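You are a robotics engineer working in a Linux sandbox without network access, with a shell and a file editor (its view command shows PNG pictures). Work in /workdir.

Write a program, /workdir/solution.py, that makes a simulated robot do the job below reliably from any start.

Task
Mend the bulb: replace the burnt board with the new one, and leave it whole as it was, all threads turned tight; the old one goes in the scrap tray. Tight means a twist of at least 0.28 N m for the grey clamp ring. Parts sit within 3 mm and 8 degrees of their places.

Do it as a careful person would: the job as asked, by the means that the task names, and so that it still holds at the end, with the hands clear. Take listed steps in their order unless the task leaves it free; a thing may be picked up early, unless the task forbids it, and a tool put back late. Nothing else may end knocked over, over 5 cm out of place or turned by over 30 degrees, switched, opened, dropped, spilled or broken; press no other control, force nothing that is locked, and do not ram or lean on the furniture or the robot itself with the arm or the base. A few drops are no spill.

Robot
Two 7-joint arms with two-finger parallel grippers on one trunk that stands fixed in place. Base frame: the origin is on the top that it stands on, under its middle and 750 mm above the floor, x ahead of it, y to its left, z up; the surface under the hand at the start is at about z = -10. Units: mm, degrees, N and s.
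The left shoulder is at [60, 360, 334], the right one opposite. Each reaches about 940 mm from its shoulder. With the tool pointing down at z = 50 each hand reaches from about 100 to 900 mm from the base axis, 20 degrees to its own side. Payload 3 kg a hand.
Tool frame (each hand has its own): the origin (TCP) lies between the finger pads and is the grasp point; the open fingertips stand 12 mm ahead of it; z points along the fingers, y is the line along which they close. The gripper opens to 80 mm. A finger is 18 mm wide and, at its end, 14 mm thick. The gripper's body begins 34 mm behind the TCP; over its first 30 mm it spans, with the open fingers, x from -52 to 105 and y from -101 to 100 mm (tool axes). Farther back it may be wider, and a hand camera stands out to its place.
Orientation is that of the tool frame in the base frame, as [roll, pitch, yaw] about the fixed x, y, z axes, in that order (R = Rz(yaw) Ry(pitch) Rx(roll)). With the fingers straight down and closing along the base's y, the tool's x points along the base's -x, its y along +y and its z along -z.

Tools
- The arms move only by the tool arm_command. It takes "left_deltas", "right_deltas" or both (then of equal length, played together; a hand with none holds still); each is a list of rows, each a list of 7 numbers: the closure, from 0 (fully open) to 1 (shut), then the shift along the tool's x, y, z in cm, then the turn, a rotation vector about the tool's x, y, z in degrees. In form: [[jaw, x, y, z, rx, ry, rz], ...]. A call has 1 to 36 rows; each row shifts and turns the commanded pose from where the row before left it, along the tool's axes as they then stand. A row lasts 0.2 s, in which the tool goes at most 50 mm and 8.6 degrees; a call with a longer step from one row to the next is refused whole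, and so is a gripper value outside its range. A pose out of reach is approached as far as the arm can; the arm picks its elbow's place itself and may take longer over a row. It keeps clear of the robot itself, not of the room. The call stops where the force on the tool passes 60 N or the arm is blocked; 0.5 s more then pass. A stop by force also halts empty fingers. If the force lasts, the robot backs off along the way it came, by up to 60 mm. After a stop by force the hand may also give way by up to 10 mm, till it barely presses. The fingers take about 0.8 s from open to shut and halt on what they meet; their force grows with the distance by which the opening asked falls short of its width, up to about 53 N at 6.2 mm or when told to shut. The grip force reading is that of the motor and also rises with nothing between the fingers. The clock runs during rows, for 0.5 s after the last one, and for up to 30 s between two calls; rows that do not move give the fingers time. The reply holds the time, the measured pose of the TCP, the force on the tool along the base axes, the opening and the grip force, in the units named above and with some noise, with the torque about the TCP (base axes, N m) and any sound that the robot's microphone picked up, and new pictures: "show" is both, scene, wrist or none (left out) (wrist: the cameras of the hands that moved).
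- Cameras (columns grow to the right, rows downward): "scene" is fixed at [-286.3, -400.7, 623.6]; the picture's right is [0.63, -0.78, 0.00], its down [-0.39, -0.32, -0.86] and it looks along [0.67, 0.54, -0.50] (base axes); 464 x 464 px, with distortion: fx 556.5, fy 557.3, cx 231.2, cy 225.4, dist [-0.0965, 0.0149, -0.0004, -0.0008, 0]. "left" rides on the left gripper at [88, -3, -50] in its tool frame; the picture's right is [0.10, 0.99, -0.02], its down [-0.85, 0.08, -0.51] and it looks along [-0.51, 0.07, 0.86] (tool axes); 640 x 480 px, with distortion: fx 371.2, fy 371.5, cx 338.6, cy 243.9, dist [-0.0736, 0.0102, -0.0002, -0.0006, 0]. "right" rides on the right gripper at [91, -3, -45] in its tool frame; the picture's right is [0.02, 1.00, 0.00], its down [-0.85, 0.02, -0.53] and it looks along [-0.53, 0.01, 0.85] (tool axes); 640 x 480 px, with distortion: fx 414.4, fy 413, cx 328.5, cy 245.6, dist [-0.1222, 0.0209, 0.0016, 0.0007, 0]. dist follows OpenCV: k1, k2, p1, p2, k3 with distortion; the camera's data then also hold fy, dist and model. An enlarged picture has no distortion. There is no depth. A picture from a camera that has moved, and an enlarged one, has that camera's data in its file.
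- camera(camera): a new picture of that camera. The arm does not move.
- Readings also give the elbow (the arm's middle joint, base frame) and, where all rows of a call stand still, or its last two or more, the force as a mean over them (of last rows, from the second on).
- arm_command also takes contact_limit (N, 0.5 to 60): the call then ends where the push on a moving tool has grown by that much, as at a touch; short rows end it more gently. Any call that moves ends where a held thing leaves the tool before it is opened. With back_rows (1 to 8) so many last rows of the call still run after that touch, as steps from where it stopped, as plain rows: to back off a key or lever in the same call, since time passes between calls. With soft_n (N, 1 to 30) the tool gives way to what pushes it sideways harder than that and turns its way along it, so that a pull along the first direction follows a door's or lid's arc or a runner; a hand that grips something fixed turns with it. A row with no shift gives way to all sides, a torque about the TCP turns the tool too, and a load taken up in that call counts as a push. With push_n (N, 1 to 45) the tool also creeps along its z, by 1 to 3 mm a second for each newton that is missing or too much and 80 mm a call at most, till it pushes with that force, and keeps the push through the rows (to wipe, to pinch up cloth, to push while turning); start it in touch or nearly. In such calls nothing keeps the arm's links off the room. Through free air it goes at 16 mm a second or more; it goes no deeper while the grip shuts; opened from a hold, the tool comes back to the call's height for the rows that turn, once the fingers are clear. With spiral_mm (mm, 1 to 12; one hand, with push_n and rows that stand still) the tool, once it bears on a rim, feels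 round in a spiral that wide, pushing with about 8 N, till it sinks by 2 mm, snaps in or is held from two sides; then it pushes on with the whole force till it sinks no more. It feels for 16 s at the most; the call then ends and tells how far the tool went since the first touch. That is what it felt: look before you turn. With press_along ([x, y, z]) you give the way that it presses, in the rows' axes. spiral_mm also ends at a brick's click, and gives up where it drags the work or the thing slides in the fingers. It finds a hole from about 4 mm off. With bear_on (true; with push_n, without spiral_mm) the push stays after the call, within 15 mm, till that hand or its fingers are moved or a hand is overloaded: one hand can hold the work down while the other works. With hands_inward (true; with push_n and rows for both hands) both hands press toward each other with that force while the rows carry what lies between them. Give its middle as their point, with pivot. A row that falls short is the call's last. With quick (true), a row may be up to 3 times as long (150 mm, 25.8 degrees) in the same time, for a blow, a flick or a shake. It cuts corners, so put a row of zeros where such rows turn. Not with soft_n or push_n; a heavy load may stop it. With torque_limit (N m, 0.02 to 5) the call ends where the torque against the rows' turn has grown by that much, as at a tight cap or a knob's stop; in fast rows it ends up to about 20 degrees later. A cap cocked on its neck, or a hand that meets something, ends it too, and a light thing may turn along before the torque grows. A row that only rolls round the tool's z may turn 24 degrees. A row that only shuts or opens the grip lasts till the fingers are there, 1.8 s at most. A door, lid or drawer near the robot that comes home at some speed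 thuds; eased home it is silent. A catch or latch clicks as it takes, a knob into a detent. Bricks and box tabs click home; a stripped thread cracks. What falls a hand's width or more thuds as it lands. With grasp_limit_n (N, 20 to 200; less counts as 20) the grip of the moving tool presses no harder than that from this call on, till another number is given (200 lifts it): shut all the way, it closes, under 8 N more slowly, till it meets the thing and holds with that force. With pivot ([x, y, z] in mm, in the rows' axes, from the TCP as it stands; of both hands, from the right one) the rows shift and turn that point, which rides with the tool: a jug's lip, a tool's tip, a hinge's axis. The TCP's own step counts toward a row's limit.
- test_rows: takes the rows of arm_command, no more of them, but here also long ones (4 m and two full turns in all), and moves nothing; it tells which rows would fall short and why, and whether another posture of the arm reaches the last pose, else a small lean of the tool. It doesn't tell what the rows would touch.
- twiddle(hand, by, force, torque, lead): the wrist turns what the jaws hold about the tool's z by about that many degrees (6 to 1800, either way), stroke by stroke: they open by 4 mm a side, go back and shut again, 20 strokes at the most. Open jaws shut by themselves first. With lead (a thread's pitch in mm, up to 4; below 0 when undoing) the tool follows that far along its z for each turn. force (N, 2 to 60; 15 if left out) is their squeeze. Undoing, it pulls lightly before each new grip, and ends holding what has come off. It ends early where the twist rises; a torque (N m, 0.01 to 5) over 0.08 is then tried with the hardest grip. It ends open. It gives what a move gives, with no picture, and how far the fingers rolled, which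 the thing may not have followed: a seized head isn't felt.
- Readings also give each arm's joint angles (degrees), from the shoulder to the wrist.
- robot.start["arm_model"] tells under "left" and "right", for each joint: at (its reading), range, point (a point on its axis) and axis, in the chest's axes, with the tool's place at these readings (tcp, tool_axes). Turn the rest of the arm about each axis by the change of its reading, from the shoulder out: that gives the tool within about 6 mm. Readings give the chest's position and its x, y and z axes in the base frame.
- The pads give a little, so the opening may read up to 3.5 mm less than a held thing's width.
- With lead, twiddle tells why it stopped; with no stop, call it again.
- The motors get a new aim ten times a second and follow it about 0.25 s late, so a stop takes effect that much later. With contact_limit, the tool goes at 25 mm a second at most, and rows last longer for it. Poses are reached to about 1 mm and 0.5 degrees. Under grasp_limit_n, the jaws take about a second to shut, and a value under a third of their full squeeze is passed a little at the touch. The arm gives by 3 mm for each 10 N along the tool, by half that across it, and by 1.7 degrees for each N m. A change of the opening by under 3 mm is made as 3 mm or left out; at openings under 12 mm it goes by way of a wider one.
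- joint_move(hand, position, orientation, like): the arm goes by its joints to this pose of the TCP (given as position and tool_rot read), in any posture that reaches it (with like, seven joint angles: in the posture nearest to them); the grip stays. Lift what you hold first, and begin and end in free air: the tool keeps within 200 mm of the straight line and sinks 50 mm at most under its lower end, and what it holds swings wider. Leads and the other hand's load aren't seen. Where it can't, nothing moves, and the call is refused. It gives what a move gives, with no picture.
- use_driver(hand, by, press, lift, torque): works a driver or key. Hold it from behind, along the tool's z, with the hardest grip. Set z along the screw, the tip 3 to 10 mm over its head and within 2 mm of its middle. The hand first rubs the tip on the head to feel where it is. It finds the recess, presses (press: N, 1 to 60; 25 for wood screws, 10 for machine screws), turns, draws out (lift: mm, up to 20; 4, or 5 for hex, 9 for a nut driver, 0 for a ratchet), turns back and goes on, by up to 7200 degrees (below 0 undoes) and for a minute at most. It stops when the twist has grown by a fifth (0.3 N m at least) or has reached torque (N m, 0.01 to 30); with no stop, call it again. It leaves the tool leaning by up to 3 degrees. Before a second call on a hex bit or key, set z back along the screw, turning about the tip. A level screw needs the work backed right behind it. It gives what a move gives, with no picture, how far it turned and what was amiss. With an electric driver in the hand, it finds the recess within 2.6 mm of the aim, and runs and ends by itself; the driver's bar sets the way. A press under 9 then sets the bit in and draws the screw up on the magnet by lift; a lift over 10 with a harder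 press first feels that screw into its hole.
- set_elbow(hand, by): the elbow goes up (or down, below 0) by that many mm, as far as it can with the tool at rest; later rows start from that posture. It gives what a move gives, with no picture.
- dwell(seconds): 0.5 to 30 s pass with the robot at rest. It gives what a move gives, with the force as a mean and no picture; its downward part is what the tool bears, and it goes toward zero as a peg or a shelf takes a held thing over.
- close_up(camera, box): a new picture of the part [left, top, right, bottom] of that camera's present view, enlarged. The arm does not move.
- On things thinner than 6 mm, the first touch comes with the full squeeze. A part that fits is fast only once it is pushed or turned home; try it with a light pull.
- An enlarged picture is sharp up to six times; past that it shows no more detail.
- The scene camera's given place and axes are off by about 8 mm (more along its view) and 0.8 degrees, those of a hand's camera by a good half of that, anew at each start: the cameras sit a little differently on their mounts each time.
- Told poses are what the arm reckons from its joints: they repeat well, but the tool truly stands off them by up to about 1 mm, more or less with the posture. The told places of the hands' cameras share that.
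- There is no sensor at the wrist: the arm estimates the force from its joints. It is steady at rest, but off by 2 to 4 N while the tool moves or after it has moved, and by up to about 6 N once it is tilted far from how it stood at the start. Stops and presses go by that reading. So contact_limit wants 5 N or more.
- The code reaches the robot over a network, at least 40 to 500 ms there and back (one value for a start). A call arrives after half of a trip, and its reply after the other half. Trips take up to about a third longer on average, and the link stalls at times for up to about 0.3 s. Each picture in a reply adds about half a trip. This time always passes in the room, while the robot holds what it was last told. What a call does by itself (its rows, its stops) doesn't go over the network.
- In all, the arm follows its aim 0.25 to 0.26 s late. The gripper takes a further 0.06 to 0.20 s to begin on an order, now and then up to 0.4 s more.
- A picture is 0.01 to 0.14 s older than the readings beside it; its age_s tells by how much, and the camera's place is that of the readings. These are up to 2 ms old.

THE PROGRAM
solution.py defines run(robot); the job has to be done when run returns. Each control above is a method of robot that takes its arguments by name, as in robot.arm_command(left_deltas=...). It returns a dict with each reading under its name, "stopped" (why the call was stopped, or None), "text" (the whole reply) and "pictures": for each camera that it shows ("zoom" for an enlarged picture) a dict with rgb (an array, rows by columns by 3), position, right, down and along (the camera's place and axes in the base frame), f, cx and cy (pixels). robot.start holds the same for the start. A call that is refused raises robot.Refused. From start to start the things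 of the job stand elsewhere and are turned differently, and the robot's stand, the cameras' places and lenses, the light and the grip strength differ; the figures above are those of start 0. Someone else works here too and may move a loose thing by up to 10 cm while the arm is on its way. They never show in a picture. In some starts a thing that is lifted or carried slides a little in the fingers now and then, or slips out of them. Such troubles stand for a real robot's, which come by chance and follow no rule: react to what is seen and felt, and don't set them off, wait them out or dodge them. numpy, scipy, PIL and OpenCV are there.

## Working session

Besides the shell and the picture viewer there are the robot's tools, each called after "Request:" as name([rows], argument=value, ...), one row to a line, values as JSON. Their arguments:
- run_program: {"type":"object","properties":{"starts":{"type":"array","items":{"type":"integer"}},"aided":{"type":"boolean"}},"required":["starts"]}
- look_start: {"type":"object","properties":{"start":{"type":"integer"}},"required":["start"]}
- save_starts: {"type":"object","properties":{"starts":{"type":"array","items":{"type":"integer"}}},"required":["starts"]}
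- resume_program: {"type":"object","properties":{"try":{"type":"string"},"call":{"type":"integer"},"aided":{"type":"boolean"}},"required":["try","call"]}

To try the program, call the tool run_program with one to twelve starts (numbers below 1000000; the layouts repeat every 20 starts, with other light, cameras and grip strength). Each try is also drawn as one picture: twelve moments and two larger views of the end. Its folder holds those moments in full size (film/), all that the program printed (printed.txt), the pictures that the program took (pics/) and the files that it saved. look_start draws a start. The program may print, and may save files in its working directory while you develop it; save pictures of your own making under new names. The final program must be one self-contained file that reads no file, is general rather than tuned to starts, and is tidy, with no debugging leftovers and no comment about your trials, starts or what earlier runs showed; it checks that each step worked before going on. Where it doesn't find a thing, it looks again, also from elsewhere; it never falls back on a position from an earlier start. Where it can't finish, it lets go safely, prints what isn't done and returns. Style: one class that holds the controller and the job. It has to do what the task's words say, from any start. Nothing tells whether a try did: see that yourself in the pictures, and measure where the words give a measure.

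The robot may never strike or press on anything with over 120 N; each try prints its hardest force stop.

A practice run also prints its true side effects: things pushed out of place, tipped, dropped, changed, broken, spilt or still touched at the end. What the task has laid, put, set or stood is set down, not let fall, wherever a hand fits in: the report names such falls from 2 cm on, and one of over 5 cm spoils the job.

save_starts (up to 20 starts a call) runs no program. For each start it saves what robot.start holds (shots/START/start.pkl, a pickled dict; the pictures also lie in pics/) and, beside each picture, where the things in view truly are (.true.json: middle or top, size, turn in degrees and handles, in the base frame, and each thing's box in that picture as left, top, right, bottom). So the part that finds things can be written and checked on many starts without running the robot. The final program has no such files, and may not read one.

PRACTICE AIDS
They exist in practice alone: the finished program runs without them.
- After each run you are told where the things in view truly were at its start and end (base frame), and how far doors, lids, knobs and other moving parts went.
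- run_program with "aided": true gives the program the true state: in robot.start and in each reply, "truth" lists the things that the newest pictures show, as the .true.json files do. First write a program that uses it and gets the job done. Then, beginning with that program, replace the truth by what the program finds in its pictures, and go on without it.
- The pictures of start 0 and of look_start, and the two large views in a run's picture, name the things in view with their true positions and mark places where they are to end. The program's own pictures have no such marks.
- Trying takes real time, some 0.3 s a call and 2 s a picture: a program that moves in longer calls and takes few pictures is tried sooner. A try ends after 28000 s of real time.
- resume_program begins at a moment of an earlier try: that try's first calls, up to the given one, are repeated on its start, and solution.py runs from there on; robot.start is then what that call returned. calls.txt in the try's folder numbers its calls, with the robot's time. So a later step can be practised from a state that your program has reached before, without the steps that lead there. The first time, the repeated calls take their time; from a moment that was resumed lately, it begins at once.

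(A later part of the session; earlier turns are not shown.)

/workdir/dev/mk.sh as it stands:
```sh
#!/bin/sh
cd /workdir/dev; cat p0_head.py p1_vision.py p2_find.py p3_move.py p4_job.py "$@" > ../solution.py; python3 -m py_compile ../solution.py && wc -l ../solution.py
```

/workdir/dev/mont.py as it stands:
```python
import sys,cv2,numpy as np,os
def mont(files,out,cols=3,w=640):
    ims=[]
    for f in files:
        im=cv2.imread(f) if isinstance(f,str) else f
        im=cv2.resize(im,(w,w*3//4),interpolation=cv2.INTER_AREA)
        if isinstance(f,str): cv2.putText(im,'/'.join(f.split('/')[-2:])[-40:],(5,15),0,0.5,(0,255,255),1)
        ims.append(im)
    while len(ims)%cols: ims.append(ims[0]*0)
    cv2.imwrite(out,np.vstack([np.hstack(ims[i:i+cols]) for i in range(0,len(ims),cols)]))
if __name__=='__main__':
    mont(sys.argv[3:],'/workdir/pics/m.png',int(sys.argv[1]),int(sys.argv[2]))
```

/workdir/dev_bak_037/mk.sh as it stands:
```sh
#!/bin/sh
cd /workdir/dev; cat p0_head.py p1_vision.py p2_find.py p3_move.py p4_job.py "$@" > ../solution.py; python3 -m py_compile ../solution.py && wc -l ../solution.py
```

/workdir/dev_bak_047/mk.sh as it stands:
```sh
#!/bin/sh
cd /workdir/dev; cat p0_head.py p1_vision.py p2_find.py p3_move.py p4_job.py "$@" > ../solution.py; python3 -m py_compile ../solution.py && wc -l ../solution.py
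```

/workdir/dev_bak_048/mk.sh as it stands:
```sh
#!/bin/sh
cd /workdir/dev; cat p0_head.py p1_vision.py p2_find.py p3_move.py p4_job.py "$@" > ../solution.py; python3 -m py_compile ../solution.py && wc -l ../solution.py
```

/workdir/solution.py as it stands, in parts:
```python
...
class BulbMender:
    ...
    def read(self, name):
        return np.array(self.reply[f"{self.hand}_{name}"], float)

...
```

Request:
run_program(starts=[1121,1126,1134,1330,148,149,150,151,152,153,154,155], aided=true)

```text
start 1121: the program ran to its end; ended at 952 s after 559 calls; force stops 1, the hardest at 60 N; side effects: none; picture: runs/056_start1121/film.png
truly, at the start (base frame, mm): new board middle [156.0, 207.0, 7.0], turned 146.0 degrees; white bulb dome middle [281.0, 245.0, 101.0], turned -86.0 degrees; scrap tray top [285.0, -19.0, 1.0], turned 67.0 degrees; leaflet middle [465.0, 175.0, 131.0], turned -89.0 degrees; copper armature middle [570.0, -179.0, 53.0], turned 89.0 degrees; scrap tray middle [285.0, -19.0, 9.0], turned 67.0 degrees
truly, at the end (base frame, mm): white bulb dome middle [281.0, 245.0, 101.0], turned 175.0 degrees; burnt board middle [285.0, -18.0, 11.0], turned -106.0 degrees; scrap tray top [285.0, -19.0, 1.0], turned 67.0 degrees; leaflet middle [465.0, 175.0, 131.0], turned -89.0 degrees; scrap tray middle [285.0, -19.0, 9.0], turned 67.0 degrees; copper armature middle [570.0, -179.0, 53.0], turned 89.0 degrees
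the dome slipped out of the fingers / the arm did not get there: out of reach / While letting go: the arm did not get there: stopped in row 11 (right hand): the force on the tool passed its / OK real 1249 s 399 MB

start 1126: the program ran to its end; ended at 818 s after 403 calls; force stops 0; side effects: none; picture: runs/056_start1126/film.png
truly, at the start (base frame, mm): new board middle [263.0, 64.0, 7.0], turned -37.0 degrees; white bulb dome middle [374.0, 157.0, 108.0], turned -96.0 degrees; scrap tray top [313.0, -57.0, 0.0], turned -99.0 degrees; leaflet middle [632.0, 117.0, 139.0], turned -95.0 degrees; copper armature middle [266.0, 287.0, 48.0], turned 71.0 degrees
truly, at the end (base frame, mm): white bulb dome middle [374.0, 157.0, 108.0], turned -92.0 degrees; burnt board middle [314.0, -56.0, 11.0], turned -96.0 degrees; scrap tray top [313.0, -57.0, 0.0], turned -99.0 degrees; scrap tray middle [313.0, -57.0, 8.0], turned -99.0 degrees; leaflet middle [632.0, 117.0, 139.0], turned -95.0 degrees; copper armature middle [266.0, 287.0, 48.0], turned 71.0 degrees
the dome slipped out of the fingers / OK real 1011 s 398 MB

start 1134: the program ran to its end; ended at 724 s after 429 calls; force stops 0; side effects: none; picture: runs/056_start1134/film.png
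truly, at the start (base frame, mm): new board middle [257.0, -37.0, 2.0], turned 28.0 degrees; white bulb dome middle [234.0, 158.0, 93.0], turned -92.0 degrees; scrap tray top [121.0, -10.0, -4.0], turned -166.0 degrees; leaflet middle [485.0, 121.0, 118.0], turned -89.0 degrees
truly, at the end (base frame, mm): white bulb dome middle [234.0, 158.0, 93.0], turned -82.0 degrees; burnt board middle [121.0, -11.0, 6.0], turned 28.0 degrees; scrap tray top [121.0, -10.0, -4.0], turned -166.0 degrees; leaflet middle [485.0, 121.0, 118.0], turned -89.0 degrees; scrap tray middle [121.0, -10.0, 4.0], turned -166.0 degrees
the dome slipped out of the fingers / OK real 1006 s 398 MB

start 1330: the program ran to its end; ended at 892 s after 442 calls; force stops 0; side effects: none; picture: runs/056_start1330/film.png
truly, at the start (base frame, mm): new board middle [307.0, 162.0, 11.0], turned -83.0 degrees; white bulb dome middle [342.0, 273.0, 112.0], turned -84.0 degrees; scrap tray top [370.0, -30.0, 3.0], turned -70.0 degrees; spray bottle middle [539.0, 60.0, 134.0], turned 14.0 degrees; leaflet middle [519.0, 391.0, 123.0], turned -74.0 degrees; scrap tray middle [370.0, -30.0, 12.0], turned -70.0 degrees; copper armature middle [280.0, 644.0, 52.0], turned 172.0 degrees
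truly, at the end (base frame, mm): white bulb dome middle [342.0, 273.0, 112.0], turned 147.0 degrees; burnt board middle [371.0, -29.0, 15.0], turned -86.0 degrees; scrap tray top [370.0, -30.0, 3.0], turned -70.0 degrees; spray bottle middle [539.0, 60.0, 134.0], turned 14.0 degrees; scrap tray middle [370.0, -30.0, 12.0], turned -70.0 degrees
the dome slipped out of the fingers / OK real 1138 s 396 MB

start 148: the program ran to its end; ended at 604 s after 294 calls; force stops 0; side effects: none; picture: runs/056_start148/film.png
truly, at the start (base frame, mm): new board middle [275.0, 36.0, 7.0], turned 122.0 degrees; white bulb dome middle [327.0, 232.0, 108.0], turned -87.0 degrees; scrap tray top [407.0, 61.0, 0.0], turned -86.0 degrees; spray bottle middle [505.0, 591.0, 131.0], turned -71.0 degrees; leaflet middle [577.0, 221.0, 135.0], turned -88.0 degrees; scrap tray middle [407.0, 61.0, 8.0], turned -86.0 degrees
truly, at the end (base frame, mm): white bulb dome middle [327.0, 232.0, 108.0], turned -88.0 degrees; burnt board middle [407.0, 61.0, 11.0], turned -87.0 degrees; scrap tray top [407.0, 61.0, 0.0], turned -86.0 degrees; scrap tray middle [407.0, 61.0, 8.0], turned -86.0 degrees; leaflet middle [577.0, 221.0, 135.0], turned -88.0 degrees
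OK real 799 s 396 MB

start 149: the program ran to its end; ended at 501 s after 281 calls; force stops 0; side effects: none; picture: runs/056_start149/film.png
truly, at the start (base frame, mm): new board middle [342.0, -104.0, 3.0], turned 141.0 degrees; white bulb dome middle [323.0, 33.0, 101.0], turned -95.0 degrees; scrap tray top [314.0, -274.0, -4.0], turned -88.0 degrees; leaflet middle [554.0, 119.0, 121.0], turned -83.0 degrees; copper armature middle [313.0, 170.0, 47.0], turned -55.0 degrees
truly, at the end (base frame, mm): white bulb dome middle [323.0, 33.0, 101.0], turned -95.0 degrees; burnt board middle [321.0, -275.0, 7.0], turned -98.0 degrees; scrap tray top [314.0, -274.0, -4.0], turned -88.0 degrees; copper armature middle [313.0, 170.0, 47.0], turned -55.0 degrees; leaflet middle [554.0, 119.0, 121.0], turned -83.0 degrees
OK real 679 s 397 MB

start 150: the program ran to its end; ended at 490 s after 279 calls; force stops 0; side effects: none; picture: runs/056_start150/film.png
truly, at the start (base frame, mm): new board middle [307.0, 162.0, 11.0], turned -83.0 degrees; white bulb dome middle [342.0, 273.0, 112.0], turned -84.0 degrees; scrap tray top [370.0, -30.0, 3.0], turned -70.0 degrees; copper armature middle [577.0, 7.0, 52.0], turned 172.0 degrees; scrap tray middle [370.0, -30.0, 12.0], turned -70.0 degrees; frosted plastic cup middle [513.0, -218.0, 62.0], turned -19.0 degrees; leaflet middle [519.0, 391.0, 123.0], turned -74.0 degrees
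truly, at the end (base frame, mm): new board middle [342.0, 273.0, 104.0], turned -84.0 degrees; white bulb dome middle [342.0, 273.0, 112.0], turned -85.0 degrees; burnt board middle [370.0, -29.0, 15.0], turned -86.0 degrees; scrap tray top [370.0, -30.0, 3.0], turned -70.0 degrees; scrap tray middle [370.0, -30.0, 12.0], turned -70.0 degrees; copper armature middle [577.0, 7.0, 52.0], turned 172.0 degrees; frosted plastic cup middle [513.0, -218.0, 62.0], turned -19.0 degrees
OK real 698 s 398 MB

start 151: the program ran to its end; ended at 489 s after 298 calls; force stops 0; side effects: none; picture: runs/056_start151/film.png
truly, at the start (base frame, mm): new board middle [358.0, -70.0, 3.0], turned 74.0 degrees; white bulb dome middle [292.0, 78.0, 96.0], turned -87.0 degrees; scrap tray top [182.0, -15.0, -3.0], turned -130.0 degrees; leaflet middle [568.0, -22.0, 124.0], turned -85.0 degrees; frosted plastic cup middle [549.0, -348.0, 56.0], turned 170.0 degrees; spray bottle middle [351.0, -362.0, 128.0], turned -100.0 degrees
truly, at the end (base frame, mm): white bulb dome middle [292.0, 78.0, 96.0], turned -89.0 degrees; burnt board middle [182.0, -14.0, 7.0], turned 61.0 degrees; leaflet middle [568.0, -22.0, 124.0], turned -85.0 degrees; scrap tray middle [183.0, -15.0, 5.0], turned -130.0 degrees
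OK real 759 s 396 MB

start 152: the program ran to its end; ended at 538 s after 302 calls; force stops 0; side effects: none; picture: runs/056_start152/film.png
truly, at the start (base frame, mm): new board middle [215.0, 12.0, 7.0], turned 19.0 degrees; white bulb dome middle [201.0, 126.0, 96.0], turned -85.0 degrees; scrap tray top [168.0, -100.0, 1.0], turned 43.0 degrees; leaflet middle [415.0, 111.0, 121.0], turned -91.0 degrees; scrap tray middle [168.0, -100.0, 8.0], turned 43.0 degrees
truly, at the end (base frame, mm): white bulb dome middle [201.0, 126.0, 96.0], turned -84.0 degrees; burnt board middle [167.0, -94.0, 11.0], turned -19.0 degrees; scrap tray top [168.0, -100.0, 1.0], turned 43.0 degrees; leaflet middle [415.0, 111.0, 121.0], turned -91.0 degrees; scrap tray middle [168.0, -100.0, 8.0], turned 43.0 degrees
OK real 800 s 397 MB

start 153: the program ran to its end; ended at 664 s after 363 calls; force stops 0; side effects: none; picture: runs/056_start153/film.png
truly, at the start (base frame, mm): new board middle [136.0, 31.0, 8.0], turned 91.0 degrees; white bulb dome middle [279.0, 129.0, 100.0], turned -88.0 degrees; spray bottle middle [516.0, -152.0, 133.0], turned -140.0 degrees; leaflet middle [446.0, 241.0, 121.0], turned -88.0 degrees; scrap tray middle [290.0, -54.0, 11.0], turned 162.0 degrees
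truly, at the end (base frame, mm): white bulb dome middle [279.0, 129.0, 100.0], turned -91.0 degrees; burnt board middle [290.0, -54.0, 12.0], turned -88.0 degrees; scrap tray top [290.0, -54.0, 2.0], turned 162.0 degrees; scrap tray middle [290.0, -54.0, 11.0], turned 162.0 degrees; spray bottle middle [516.0, -152.0, 133.0], turned -140.0 degrees; leaflet middle [446.0, 241.0, 121.0], turned -88.0 degrees
OK real 904 s 398 MB

start 154: the program ran to its end; ended at 458 s after 292 calls; force stops 0; side effects: none; picture: runs/056_start154/film.png
truly, at the start (base frame, mm): new board middle [257.0, -37.0, 2.0], turned 28.0 degrees; white bulb dome middle [234.0, 158.0, 93.0], turned -92.0 degrees; scrap tray top [121.0, -10.0, -4.0], turned -166.0 degrees; leaflet middle [485.0, 121.0, 118.0], turned -89.0 degrees
truly, at the end (base frame, mm): white bulb dome middle [234.0, 158.0, 93.0], turned -93.0 degrees; burnt board middle [121.0, -11.0, 6.0], turned 28.0 degrees; scrap tray top [121.0, -10.0, -4.0], turned -166.0 degrees; leaflet middle [485.0, 121.0, 118.0], turned -89.0 degrees; scrap tray middle [121.0, -10.0, 4.0], turned -166.0 degrees
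OK real 614 s 396 MB

start 155: the program ran to its end; ended at 472 s after 285 calls; force stops 0; side effects: none; picture: runs/056_start155/film.png
truly, at the start (base frame, mm): new board middle [185.0, 50.0, 2.0], turned -121.0 degrees; white bulb dome middle [314.0, 143.0, 102.0], turned -86.0 degrees; spray bottle middle [588.0, -208.0, 125.0], turned 151.0 degrees; copper armature middle [358.0, 289.0, 46.0], turned 149.0 degrees; leaflet middle [575.0, 181.0, 124.0], turned -87.0 degrees
truly, at the end (base frame, mm): white bulb dome middle [314.0, 143.0, 102.0], turned -85.0 degrees; burnt board middle [405.0, 22.0, 5.0], turned -86.0 degrees; scrap tray top [405.0, 21.0, -6.0], turned -96.0 degrees; scrap tray middle [405.0, 21.0, 2.0], turned -96.0 degrees; leaflet middle [575.0, 181.0, 124.0], turned -87.0 degrees; copper armature middle [358.0, 289.0, 46.0], turned 149.0 degrees; spray bottle middle [588.0, -208.0, 125.0], turned 151.0 degrees
OK real 772 s 398 MB
```

```bash
cd /workdir/dev; grep -v "SEARCH\|far REC" ../runs/056_start1121/log.txt | grep -B22 -A14 "^While letting" | cut -c1-330
```

```text
   #389 t670.9 n9 [231.5, -88.3, 40.9] [179.8, -50.0, -139.1] F [-0.4, 0.1, -1.0] Mz -0.15 w 51.8 51.4 q [62, 27, -8, 134, 14, 69, 0]
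   #390 t672.3 n4 [231.3, -88.0, 67.3] [179.8, -50.0, -139.2] F [-0.5, 0.8, -0.9] Mz -0.06 w 51.8 51.3 q [62, 23, -8, 135, 13, 72, 1]
   #392 t679.0 n27 [318.1, -148.7, 227.3] [179.8, 33.1, 150.8] F [-2.9, 1.6, 0.6] Mz 0.05 w 51.8 50.7 q [23, -34, 30, 169, -26, 37, 100]
   #393 set_elbow 18.821985141586538 [-67.9, -369.8, 634.0] -> [-7.1, -417.0, 649.1] [318.3, -148.7, 227.4] 51.8 51.4 q [45, -30, 5, 167, -44, 44, 112] 1.3999999999999773 None
   #394 t690.1 n34 [318.9, -149.0, 62.9] [179.8, 33.0, 150.8] F [-0.8, -0.2, 2.4] Mz 0.26 w 51.8 50.9 q [-31, -60, 119, 160, 81, 23, 41] contact14
   #395 set_elbow 176.27609091847506 [-156.0, -146.2, 451.8] -> [-148.1, -143.1, 463.0] [318.8, -149.1, 62.9] 51.8 50.8 q [-32, -58, 120, 160, 79, 21, 41] 1.0 None
APPROACH park [ 316.  -149.2   32.3  -30.   -33.     0. ] 1065/20468 clear 35 slack 5
   #396 t692.2 n2 [317.6, -149.0, 62.7] [179.9, 33.0, 150.3] F [-2.0, 2.5, 1.9] Mz 0.08 w 51.8 51.6 q [-32, -58, 120, 160, 79, 21, 42]
   #397 t693.4 n5 [317.3, -149.7, 53.7] [179.8, 33.0, 150.3] F [0.4, 1.6, 2.9] Mz 0.2 w 51.8 50.7 q [-33, -59, 122, 159, 81, 20, 41] contact9 right hand out of reach, approached as far as the arm can: row 3 (row 3: the arm would meet the robot's body; short by 5.0 mm and 0.0 degrees)
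Mishap: the arm did not get there: out of reach
   #398 set_elbow 163.93943116071864 [-145.8, -139.1, 458.1] -> [-145.8, -139.1, 458.1] [317.3, -149.7, 53.7] 51.8 51.3 q [-33, -59, 122, 159, 81, 20, 41] 1.5 None
   #399 test right hand would fall short: row 5 (row 5: the arm would meet the robot's body; short by 20.0 mm and 0.0 degrees; another posture of the arm reaches the last pose)
   #400 test right hand would fall short: row 3 (row 3: the arm would meet the robot's body; short by 20.0 mm and 0.0 degrees; another posture of the arm reaches the last pose)
   #401 test right hand would fall short: row 3 (row 3: the arm would meet the robot's body; short by 20.0 mm and 0.0 degrees; another posture of the arm reaches the last pose)
   #403 t705.0 n35 [363.9, -144.1, 257.6] [179.3, 32.8, -35.6] F [0.8, 0.8, 1.5] Mz 0.38 w 51.8 51.6 q [28, -14, -5, 145, 27, 69, -136]
   #404 t707.0 n7 [366.3, -147.8, 212.3] [179.7, 32.3, 10.3] F [-1.5, -0.1, 1.8] Mz 0.19 w 51.8 51.3 q [32, -1, -2, 137, 10, 75, -166]
   #405 t714.6 n35 [255.4, -132.4, 78.2] [179.6, 32.9, -25.8] F [-2.0, 0.3, 1.5] Mz 0.21 w 51.8 51.2 q [36, 3, 2, 160, 47, 41, -157] contact14
   #406 t716.2 n5 [243.1, -130.4, 63.6] [179.7, 33.1, -30.1] F [-0.7, -0.2, 1.3] Mz 0.2 w 51.8 51.3 q [37, 5, 4, 162, 55, 38, -160] contact14
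APPROACH park [ 244.  -130.8   32.3  150.   -33.     0. ] 1065/20468 clear 40 slack 29
   #407 t717.2 n2 [243.1, -130.4, 63.6] [179.7, 33.2, -30.1] F [-0.7, -0.3, 1.5] Mz 0.2 w 51.8 50.6 q [37, 5, 4, 162, 55, 38, -160]
   #408 t718.8 n5 [243.1, -129.8, 44.7] [179.7, 33.1, -30.1] F [0.7, -1.0, 1.4] Mz 0.36 w 51.8 50.9 q [36, 10, 5, 160, 58, 36, -164] contact9
   #409 t721.5 n16 [243.1, -130.6, 32.5] [179.7, 33.2, -30.1] F [0.9, -0.3, 1.9] Mz 0.25 w 51.8 50.9 q [36, 13, 5, 159, 60, 34, -166] contact6 stops so far: 1, the hardest at 60 N stopped in row 11 (right hand): the force on the tool passed its limit at 60 N (the readings are from after the stop); the commanded pose is now the m
While letting go: the arm did not get there: stopped in row 11 (right hand): the force on the tool passed its limit at 60 N (the readings are from after the stop); the commanded pose is now the measured one
   #410 t722.5 n10 [243.4, -130.7, 32.5] [179.7, 33.1, -30.1] F [-0.9, -1.1, 0.9] Mz 0.09 w 51.8 50.8 q [36, 13, 5, 159, 60, 34, -166] contact7 stops so far: 1, the hardest at 60 N stopped in row 2 (right hand): the force on the tool changed by as much as was asked; the commanded pose now lies on the row's line, as far along as 
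   #411 t723.7 n1 [243.2, -130.7, 32.3] [179.7, 33.2, -30.1] F [-1.4, -1.1, 1.1] Mz 0.09 w 71.8 0.1 q [36, 13, 5, 159, 60, 34, -166] grasp_l200 stops so far: 1, the hardest at 60 N
   #412 t725.3 n5 [243.0, -130.4, 76.6] [179.7, 33.2, -30.2] F [1.1, 0.5, -0.4] Mz 0.05 w 71.8 0.1 q [36, 2, 4, 162, 53, 39, -157] stops so far: 1, the hardest at 60 N
CONFIRM 62 dome None was [ 259.4 -139.9   29.3] sup 0.29 TRUE [205.0, -109.0] [-4.0, 44.0] tilt180 yaw117.0
   #414 t726.5 n1 [243.1, -130.3, 76.5] [179.7, 33.2, -30.1] F [1.2, 0.5, -0.3] Mz 0.05 w 79.7 0.0 q [36, 2, 4, 162, 53, 39, -157] grasp_l200 stops so far: 1, the hardest at 60 N
   #415 t728.3 n6 [243.6, -130.7, 121.3] [179.7, 33.1, -30.2] F [-1.3, 0.2, 0.9] Mz -0.01 w 79.7 0.0 q [35, -7, 4, 164, 45, 46, -149] stops so far: 1, the hardest at 60 N
   #417 t734.6 n28 [254.9, -155.6, 210.2] [180.0, -15.2, -119.9] F [-0.5, 2.3, 1.0] Mz 0.13 w 79.7 0.1 q [2, -40, 50, 162, 27, 64, -35] stops so far: 1, the hardest at 60 N
   #418 set_elbow 42.75411711030256 [-106.9, -302.9, 609.0] -> [-30.2, -379.9, 647.1] [255.2, -155.1, 209.9] 79.7 0.1 q [30, -29, 19, 164, 6, 58, -18] 1.6000000000000227 None
APPROACH look_around [ 254.3 -155.7  210.7   60.    15.     0. ] 132/400 clear 50 slack 50
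   #421 t740.5 n17 [343.4, -205.5, 177.5] [180.0, 15.2, -39.9] F [-2.7, -1.2, 0.9] Mz 0.06 w 79.7 0.0 q [46, -21, -25, 164, 6, 41, -122] stops so far: 1, the hardest at 60 N
APPROACH look_around [ 342.8 -205.4  178.   140.   -15.     0. ] 132/400 clear 50 slack 39
   #424 t743.3 n10 [322.8, -135.8, 199.7] [179.9, 0.1, 0.2] F [0.5, 0.3, 3.3] Mz 0.13 w 79.7 0.1 q [53, -23, -14, 164, -9, 38, -133] stops so far: 1, the hardest at 60 N
APPROACH look_around [ 322.6 -136.4  200.2  180.     0.     0. ] 132/400 clear 49 slack 20
   #427 t753.8 n4 [231.7, -107.0, 199.6] [180.0, 14.9, 0.0] F [1.5, 0.6, 0.9] Mz 0.06 w 79.7 0.0 q [63, -25, -14, 164, 7, 49, -133] stops so far: 1, the hardest at 60 N
```

```bash
cd /workdir/dev; ./mk.sh; cd ..; rm -rf dev_bak_057; cp -r dev dev_bak_057; cp solution.py dev_bak_057/solution_final.py; awk 'length>120' solution.py; grep -n "open(\|pickle\|truth\|print(\|import " solution.py; grep -n "#" solution.py | grep -v "\-\-\-\-" ; python3 - <<'E'
import ast,re,collections
s=open('/workdir/solution.py').read(); t=ast.parse(s)
names=[n.name for n in ast.walk(t) if isinstance(n,(ast.FunctionDef,ast.ClassDef))]+[x.id for n in t.body if isinstance(n,ast.Assign) for x in n.targets]
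print('unused',[n for n in names if len(re.findall(r'\b'+n+r'\b',s))<2]); print([n.name for n in t.body if isinstance(n,ast.ClassDef)])
E
tail -5 solution.py; md5sum solution.py
```

```text
1561 ../solution.py
8:import re
9:from contextlib import suppress
10:from itertools import combinations, product
11:from types import SimpleNamespace
13:import cv2
14:import numpy as np
15:from numpy.linalg import inv, norm
16:from scipy import ndimage
17:from scipy.optimize import least_squares
18:from scipy.spatial.transform import Rotation
1515:                    print(f"While letting go: {trouble}")
1536:                print(f"Mishap: {trouble}")
1555:                print("Not done: " + "; ".join(words for _, words in steps[number:]))
1557:        print("The bulb is mended and the burnt board is in the scrap tray.")
20:# Round parts at nominal size, as tubes: inner radius, outer radius, foot, top, top edge radius.
35:# The grid of the obstacle map.
41:# Right-hand poses above everything on the bench, from which all of it is seen.
47:# The pose of the idle left hand, and the joint angles that turn its shoulder away from the work.
50:# The right shoulder, and the middle of the table's area that this arm reaches easily.
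57:# The gripper's body, its camera and the last link as spheres in the tool frame: x, y, z, radius.
64:# The forearm as spheres: share of the way from the wrist to the elbow, shift to its left, radius.
557:        # Views from one side alone leave the size open, and plain white discs are common.
678:        # A rod too thin to be seen may stand up from the top of a thing.
1059:        # The dome gives in the grip, which can look like a small swing; so a swing has to show clearly.
1116:            # A part that is found again in the same place had not moved, but was hidden from the last look.
1178:            # A slanted part rights itself: a board about the grip on its post, the others about their foot.
1198:            # A part that does not get upright at once will need another grip, from the other side.
1480:                # A dome that fell or came down on the ring may have knocked it loose.
unused ['run', '__init__']
['BulbMender']
        print("The bulb is mended and the burnt board is in the scrap tray.")


def run(robot):
    BulbMender(robot).mend()
f9a272fc537fe4c5c69f1d31934f2132  solution.pygrep: warning: stray \ before -
grep: warning: stray \ before -
grep: warning: stray \ before -
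```

Request:
run_program(starts=[3000,3001,3002,3003,3004,3005,3006,3007,3008,3009])

```text
start 3000: the program ran to its end; ended at 558 s after 287 calls; force stops 0; side effects: none; picture: runs/057_start3000/film.png
truly, at the start (base frame, mm): new board middle [219.0, -33.0, 1.0], turned -15.0 degrees; white bulb dome middle [348.0, 76.0, 99.0], turned -89.0 degrees; scrap tray top [368.0, -128.0, -6.0], turned -81.0 degrees; leaflet middle [561.0, 184.0, 123.0], turned -98.0 degrees; spray bottle middle [340.0, 275.0, 125.0], turned 62.0 degrees; frosted plastic cup middle [396.0, -324.0, 53.0], turned 87.0 degrees; scrap tray middle [368.0, -128.0, 3.0], turned -81.0 degrees
truly, at the end (base frame, mm): white bulb dome middle [348.0, 76.0, 99.0], turned -89.0 degrees; burnt board middle [368.0, -128.0, 5.0], turned -86.0 degrees; scrap tray top [368.0, -128.0, -6.0], turned -81.0 degrees; spray bottle middle [340.0, 275.0, 125.0], turned 62.0 degrees; leaflet middle [561.0, 184.0, 123.0], turned -98.0 degrees; scrap tray middle [368.0, -128.0, 3.0], turned -81.0 degrees
The bulb is mended and the burnt board is in the scrap tray.

start 3001: the program ran to its end; ended at 515 s after 318 calls; force stops 0; side effects: none; picture: runs/057_start3001/film.png
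truly, at the start (base frame, mm): new board middle [156.0, 207.0, 7.0], turned 146.0 degrees; white bulb dome middle [280.0, 245.0, 101.0], turned -86.0 degrees; scrap tray top [285.0, -19.0, 1.0], turned 67.0 degrees; leaflet middle [464.0, 175.0, 131.0], turned -89.0 degrees; frosted plastic cup middle [429.0, 591.0, 59.0], turned -133.0 degrees
truly, at the end (base frame, mm): white bulb dome middle [280.0, 245.0, 101.0], turned -83.0 degrees; burnt board middle [285.0, -19.0, 11.0], turned -136.0 degrees; scrap tray top [285.0, -18.0, 1.0], turned 67.0 degrees; leaflet middle [464.0, 175.0, 131.0], turned -89.0 degrees; scrap tray middle [285.0, -18.0, 9.0], turned 67.0 degrees
The bulb is mended and the burnt board is in the scrap tray.

start 3002: the program ran to its end; ended at 532 s after 313 calls; force stops 0; side effects: none; picture: runs/057_start3002/film.png
truly, at the start (base frame, mm): new board middle [279.0, -21.0, 9.0], turned 95.0 degrees; white bulb dome middle [373.0, 116.0, 104.0], turned -88.0 degrees; scrap tray top [359.0, -54.0, 3.0], turned 91.0 degrees; leaflet middle [545.0, 39.0, 124.0], turned -92.0 degrees; scrap tray middle [359.0, -54.0, 11.0], turned 91.0 degrees
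truly, at the end (base frame, mm): white bulb dome middle [373.0, 116.0, 104.0], turned -87.0 degrees; burnt board middle [361.0, -57.0, 13.0], turned -87.0 degrees; scrap tray top [359.0, -54.0, 3.0], turned 91.0 degrees; leaflet middle [545.0, 39.0, 124.0], turned -92.0 degrees; scrap tray middle [359.0, -54.0, 11.0], turned 91.0 degrees
The bulb is mended and the burnt board is in the scrap tray.

start 3003: the program ran to its end; ended at 557 s after 298 calls; force stops 0; side effects: none; picture: runs/057_start3003/film.png
truly, at the start (base frame, mm): new board middle [363.0, -131.0, 8.0], turned 66.0 degrees; white bulb dome middle [342.0, 142.0, 97.0], turned -96.0 degrees; scrap tray top [355.0, -24.0, 2.0], turned -93.0 degrees; leaflet middle [615.0, 197.0, 131.0], turned -99.0 degrees; frosted plastic cup middle [365.0, 347.0, 61.0], turned -80.0 degrees; scrap tray middle [355.0, -24.0, 10.0], turned -93.0 degrees
truly, at the end (base frame, mm): white bulb dome middle [342.0, 142.0, 97.0], turned -95.0 degrees; burnt board middle [355.0, -23.0, 12.0], turned -116.0 degrees; scrap tray top [355.0, -23.0, 2.0], turned -93.0 degrees; scrap tray middle [355.0, -23.0, 10.0], turned -93.0 degrees; leaflet middle [615.0, 197.0, 131.0], turned -99.0 degrees; frosted plastic cup middle [365.0, 347.0, 61.0], turned -80.0 degrees
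The bulb is mended and the burnt board is in the scrap tray.

start 3004: the program ran to its end; ended at 584 s after 334 calls; force stops 0; side effects: none; picture: runs/057_start3004/film.png
truly, at the start (base frame, mm): new board middle [135.0, 184.0, 10.0], turned 162.0 degrees; white bulb dome middle [214.0, 138.0, 106.0], turned -93.0 degrees; scrap tray top [158.0, -46.0, 3.0], turned -131.0 degrees; leaflet middle [432.0, 144.0, 135.0], turned -80.0 degrees; frosted plastic cup middle [359.0, 568.0, 62.0], turned 117.0 degrees
truly, at the end (base frame, mm): white bulb dome middle [214.0, 138.0, 106.0], turned -93.0 degrees; burnt board middle [158.0, -45.0, 14.0], turned 26.0 degrees; scrap tray top [158.0, -46.0, 3.0], turned -131.0 degrees; leaflet middle [432.0, 144.0, 135.0], turned -80.0 degrees; scrap tray middle [158.0, -46.0, 12.0], turned -131.0 degrees
Mishap: the hand finds no free way
Mishap: the hand finds no free way
Mishap: the hand finds no free way
The bulb is mended and the burnt board is in the scrap tray.

start 3005: the program ran to its end; ended at 513 s after 300 calls; force stops 0; side effects: none; picture: runs/057_start3005/film.png
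truly, at the start (base frame, mm): new board middle [271.0, -130.0, 7.0], turned -104.0 degrees; white bulb dome middle [314.0, 74.0, 99.0], turned -86.0 degrees; scrap tray top [387.0, -35.0, 1.0], turned 45.0 degrees; leaflet middle [581.0, 108.0, 125.0], turned -86.0 degrees; scrap tray middle [387.0, -35.0, 9.0], turned 45.0 degrees; steel motor can middle [462.0, -622.0, 27.0], turned -134.0 degrees
truly, at the end (base frame, mm): white bulb dome middle [314.0, 74.0, 99.0], turned -86.0 degrees; burnt board middle [388.0, -35.0, 11.0], turned -117.0 degrees; scrap tray top [387.0, -35.0, 1.0], turned 45.0 degrees; scrap tray middle [387.0, -35.0, 9.0], turned 45.0 degrees; leaflet middle [581.0, 108.0, 125.0], turned -86.0 degrees
The bulb is mended and the burnt board is in the scrap tray.

start 3006: the program ran to its end; ended at 481 s after 282 calls; force stops 0; side effects: none; picture: runs/057_start3006/film.png
truly, at the start (base frame, mm): new board middle [263.0, 64.0, 7.0], turned -37.0 degrees; white bulb dome middle [374.0, 157.0, 108.0], turned -96.0 degrees; scrap tray top [313.0, -56.0, 0.0], turned -99.0 degrees; spray bottle middle [491.0, 534.0, 130.0], turned 102.0 degrees; leaflet middle [632.0, 117.0, 139.0], turned -95.0 degrees; frosted plastic cup middle [504.0, -303.0, 58.0], turned 137.0 degrees; scrap tray middle [313.0, -56.0, 8.0], turned -99.0 degrees
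truly, at the end (base frame, mm): white bulb dome middle [374.0, 157.0, 108.0], turned -97.0 degrees; burnt board middle [313.0, -57.0, 11.0], turned -97.0 degrees; scrap tray top [314.0, -56.0, 0.0], turned -99.0 degrees; scrap tray middle [314.0, -56.0, 8.0], turned -99.0 degrees; leaflet middle [632.0, 117.0, 139.0], turned -95.0 degrees
The bulb is mended and the burnt board is in the scrap tray.

start 3007: the program ran to its end; ended at 557 s after 295 calls; force stops 0; side effects: none; picture: runs/057_start3007/film.png
truly, at the start (base frame, mm): new board middle [194.0, 64.0, 3.0], turned -90.0 degrees; white bulb dome middle [364.0, 65.0, 104.0], turned -91.0 degrees; scrap tray top [294.0, -99.0, -4.0], turned -43.0 degrees; copper armature middle [459.0, -156.0, 43.0], turned 138.0 degrees; leaflet middle [627.0, -32.0, 115.0], turned -88.0 degrees; scrap tray middle [294.0, -99.0, 5.0], turned -43.0 degrees
truly, at the end (base frame, mm): white bulb dome middle [364.0, 65.0, 104.0], turned -92.0 degrees; burnt board middle [293.0, -98.0, 8.0], turned -90.0 degrees; scrap tray top [294.0, -98.0, -4.0], turned -43.0 degrees; scrap tray middle [294.0, -98.0, 5.0], turned -43.0 degrees; copper armature middle [459.0, -156.0, 43.0], turned 138.0 degrees; leaflet middle [627.0, -32.0, 115.0], turned -88.0 degrees
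The bulb is mended and the burnt board is in the scrap tray.

start 3008: the program ran to its end; ended at 523 s after 300 calls; force stops 0; side effects: none; picture: runs/057_start3008/film.png
truly, at the start (base frame, mm): new board middle [275.0, 36.0, 7.0], turned 122.0 degrees; white bulb dome middle [327.0, 232.0, 108.0], turned -87.0 degrees; scrap tray top [407.0, 61.0, 0.0], turned -86.0 degrees; spray bottle middle [505.0, 591.0, 131.0], turned -71.0 degrees; leaflet middle [577.0, 221.0, 135.0], turned -88.0 degrees; scrap tray middle [407.0, 61.0, 8.0], turned -86.0 degrees
truly, at the end (base frame, mm): white bulb dome middle [327.0, 232.0, 108.0], turned -88.0 degrees; burnt board middle [406.0, 63.0, 11.0], turned -87.0 degrees; scrap tray top [407.0, 61.0, 0.0], turned -86.0 degrees; scrap tray middle [407.0, 61.0, 8.0], turned -86.0 degrees; leaflet middle [577.0, 221.0, 135.0], turned -88.0 degrees
The bulb is mended and the burnt board is in the scrap tray.

start 3009: the program ran to its end; ended at 551 s after 340 calls; force stops 0; side effects: none; picture: runs/057_start3009/film.png
truly, at the start (base frame, mm): new board middle [342.0, -104.0, 3.0], turned 141.0 degrees; white bulb dome middle [323.0, 32.0, 101.0], turned -95.0 degrees; scrap tray top [313.0, -275.0, -4.0], turned -88.0 degrees; leaflet middle [554.0, 118.0, 121.0], turned -83.0 degrees; spray bottle middle [571.0, -379.0, 127.0], turned -40.0 degrees; scrap tray middle [313.0, -275.0, 3.0], turned -88.0 degrees
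truly, at the end (base frame, mm): white bulb dome middle [323.0, 32.0, 101.0], turned -95.0 degrees; burnt board middle [323.0, -275.0, 7.0], turned -96.0 degrees; scrap tray top [313.0, -275.0, -4.0], turned -88.0 degrees; leaflet middle [554.0, 118.0, 121.0], turned -83.0 degrees
The bulb is mended and the burnt board is in the scrap tray.
```

```bash
cd /workdir/runs/057_start3004; ls; ls pics | grep png | tr '\n' ' '; sed -n '1,3p' calls.txt | cut -c1-300; awk '{print $2}' calls.txt | uniq -c | awk '{printf "%s*%s ",$2,$1}' | cut -c1-3000
```

```text
calls.txt
film
film.png
pics
printed.txt
solution.py
000_left.png 000_right.png 000_scene.png 008_right.png 011_right.png 015_right.png 018_right.png 021_right.png 025_right.png 028_right.png 032_right.png 035_right.png 038_right.png 042_right.png 047_right.png 052_right.png 055_right.png 061_right.png 065_right.png 070_right.png 075_zoom.png 092_zoom.png 095_zoom.png 099_zoom.png 145_zoom.png 150_zoom.png 160_right.png 167_zoom.png 168_right.png 171_zoom.png 175_zoom.png 178_zoom.png 183_right.png 184_zoom.png 190_zoom.png 193_right.png 196_right.png 201_right.png 206_right.png 210_right.png 213_right.png 220_right.png 221_zoom.png 229_right.png 230_zoom.png 237_right.png 238_zoom.png 245_zoom.png 253_zoom.png 260_zoom.png 265_zoom.png 274_zoom.png 285_zoom.png 351_zoom.png 356_zoom.png 365_zoom.png 371_zoom.png 372_zoom.png 1 0.8 s arm_command
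2 2.9 s arm_command
3 4.7 s joint_move
0.8*1 2.9*1 4.7*1 5.8*1 5.9*1 8.1*1 8.2*1 8.3*1 10.3*1 10.4*1 10.5*1 12.5*1 12.6*1 12.7*1 14.7*2 14.9*1 16.2*1 16.3*1 16.5*1 19.4*1 19.5*1 19.7*1 22.4*1 22.5*1 22.6*1 25.2*1 25.3*1 25.4*1 27.2*1 27.3*1 27.4*1 29.4*1 29.5*1 29.6*1 32.0*1 32.1*1 42.5*1 42.6*1 46.4*1 46.5*1 46.6*1 52.2*1 53.2*1 53.3*1 53.4*1 57.0*1 57.1*1 87.2*1 91.2*1 92.5*1 92.6*1 93.0*1 99.2*1 99.3*1 100.0*1 104.1*1 105.3*1 105.4*1 110.0*1 110.2*1 113.8*2 114.9*1 117.5*1 119.1*1 121.5*1 122.8*1 123.0*1 125.2*1 130.8*1 132.0*1 133.6*1 136.3*1 137.4*1 139.0*1 139.1*1 139.3*1 141.9*1 142.0*1 142.1*1 146.5*1 146.6*1 147.7*1 147.8*1 152.4*1 154.8*2 155.6*1 157.3*1 159.7*1 161.1*1 163.4*1 164.9*1 167.3*1 168.7*1 171.1*1 172.6*1 175.0*1 176.4*1 178.8*1 180.4*1 182.8*1 184.4*1 186.8*1 188.5*1 190.8*1 192.2*1 194.6*1 196.3*1 198.7*1 201.0*1 202.5*1 202.7*1 206.3*1 211.3*1 212.3*1 213.8*1 216.3*1 217.5*1 218.9*1 219.0*1 220.3*1 220.4*1 224.2*1 225.5*1 225.6*1 226.7*1 228.7*1 229.8*1 232.2*1 233.6*1 233.9*1 237.9*1 241.9*1 242.0*1 243.1*1 245.5*1 247.8*1 248.8*1 250.2*1 250.3*1 250.5*1 250.7*1 254.0*1 254.1*1 254.2*1 258.6*2 258.8*1 262.0*1 262.1*1 263.4*1 263.5*1 264.9*1 268.1*1 268.2*1 268.3*1 269.3*1 269.5*1 271.1*1 274.0*1 274.1*1 274.3*1 277.1*2 277.2*1 280.4*1 280.5*1 280.7*1 288.3*1 290.1*2 305.8*1 313.4*1 314.1*1 314.2*1 315.2*1 322.0*1 322.1*1 322.3*1 328.3*1 328.4*1 332.4*1 333.4*1 335.0*1 336.0*1 336.1*1 338.1*1 338.2*1 338.3*1 339.8*1 340.9*1 342.6*1 343.6*1 343.7*1 345.3*1 345.4*1 345.5*1 346.8*1 347.8*1 349.6*1 350.7*1 350.8*1 352.4*1 352.5*1 352.6*1 353.9*1 354.1*1 355.9*1 363.5*1 364.2*1 364.3*1 365.4*1 367.6*1 368.9*1 371.3*1 372.7*1 373.0*1 377.2*1 377.3*1 378.4*1 379.7*1 382.4*1 383.3*1 384.7*1 384.8*1 386.1*1 386.2*1 388.8*1 393.6*1 393.7*1 394.8*1 396.8*1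 398.3*1 400.7*1 402.0*1 402.1*1 406.5*1 406.6*1 408.2*1 410.1*1 412.5*1 413.8*1 418.6*1 435.5*1 452.3*1 453.7*1 455.1*1 455.4*1 456.8*1 456.9*1 459.7*1 461.9*2 462.9*1 465.1*1 468.7*1 470.1*1 472.4*1 474.0*1 477.2*1 478.6*1 481.0*1 482.8*1 485.9*1 487.3*1 489.7*1 491.3*1 494.5*1 495.9*1 498.2*1 499.8*1 503.0*1 505.0*1 507.4*1 509.2*1 512.5*1 513.5*1 515.6*1 517.5*1 518.5*1 519.5*1 520.5*1 521.4*1 522.4*1 523.4*1 524.4*1 525.4*1 526.4*1 527.3*1 528.3*1 529.3*1 530.3*1 531.8*1 533.7*1 534.7*1 535.7*1 536.6*1 537.6*1 538.6*1 539.6*1 540.6*1 541.5*1 542.5*1 543.5*1 544.5*1 545.5*1 546.9*1 547.8*1 549.2*1 549.3*1 550.3*1 550.4*1 555.4*1 558.6*2 559.7*1 562.3*1 564.4*1 566.8*1 568.2*1 568.3*1 571.3*1 571.4*1 572.6*1 574.8*1 577.6*1 578.5*1 580.1*1 580.2*1 580.4*1 580.6*1 583.8*1 
```

```bash
cd /workdir/dev; cat pm.py; python3 pm.py 6 300 '057_start3004/pics/18[34]*' '057_start3004/pics/19[03]*' '057_start3004/pics/2[2-9]*' '057_start3004/pics/3[5]*' '057_start3004/pics/372*'; sed -n 262,278p ../runs/057_start3004/calls.txt | tr '\n' ';'
```

```text
import sys,cv2,glob,numpy as np
from mont import mont
ims=[]
for pat in sys.argv[3:]:
    for f in sorted(glob.glob('/workdir/runs/'+pat+'.png')):
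        w=int(sys.argv[2]); im=cv2.resize(cv2.imread(f),(w,w*3//4),interpolation=cv2.INTER_AREA); cv2.putText(im,f.split('/')[3][4:]+' '+f.split('/')[-1][:-4],(3,12),0,0.42,(0,255,255),1); ims.append(im)
mont(ims,'/workdir/pics/m.png',int(sys.argv[1]),int(sys.argv[2]))
262 477.2 s arm_command;263 478.6 s arm_command;264 481.0 s arm_command;265 482.8 s arm_command;266 485.9 s arm_command;267 487.3 s arm_command;268 489.7 s arm_command;269 491.3 s arm_command;270 494.5 s arm_command;271 495.9 s arm_command;272 498.2 s arm_command;273 499.8 s arm_command;274 503.0 s arm_command;275 505.0 s arm_command;276 507.4 s arm_command;277 509.2 s arm_command;278 512.5 s arm_command;
```

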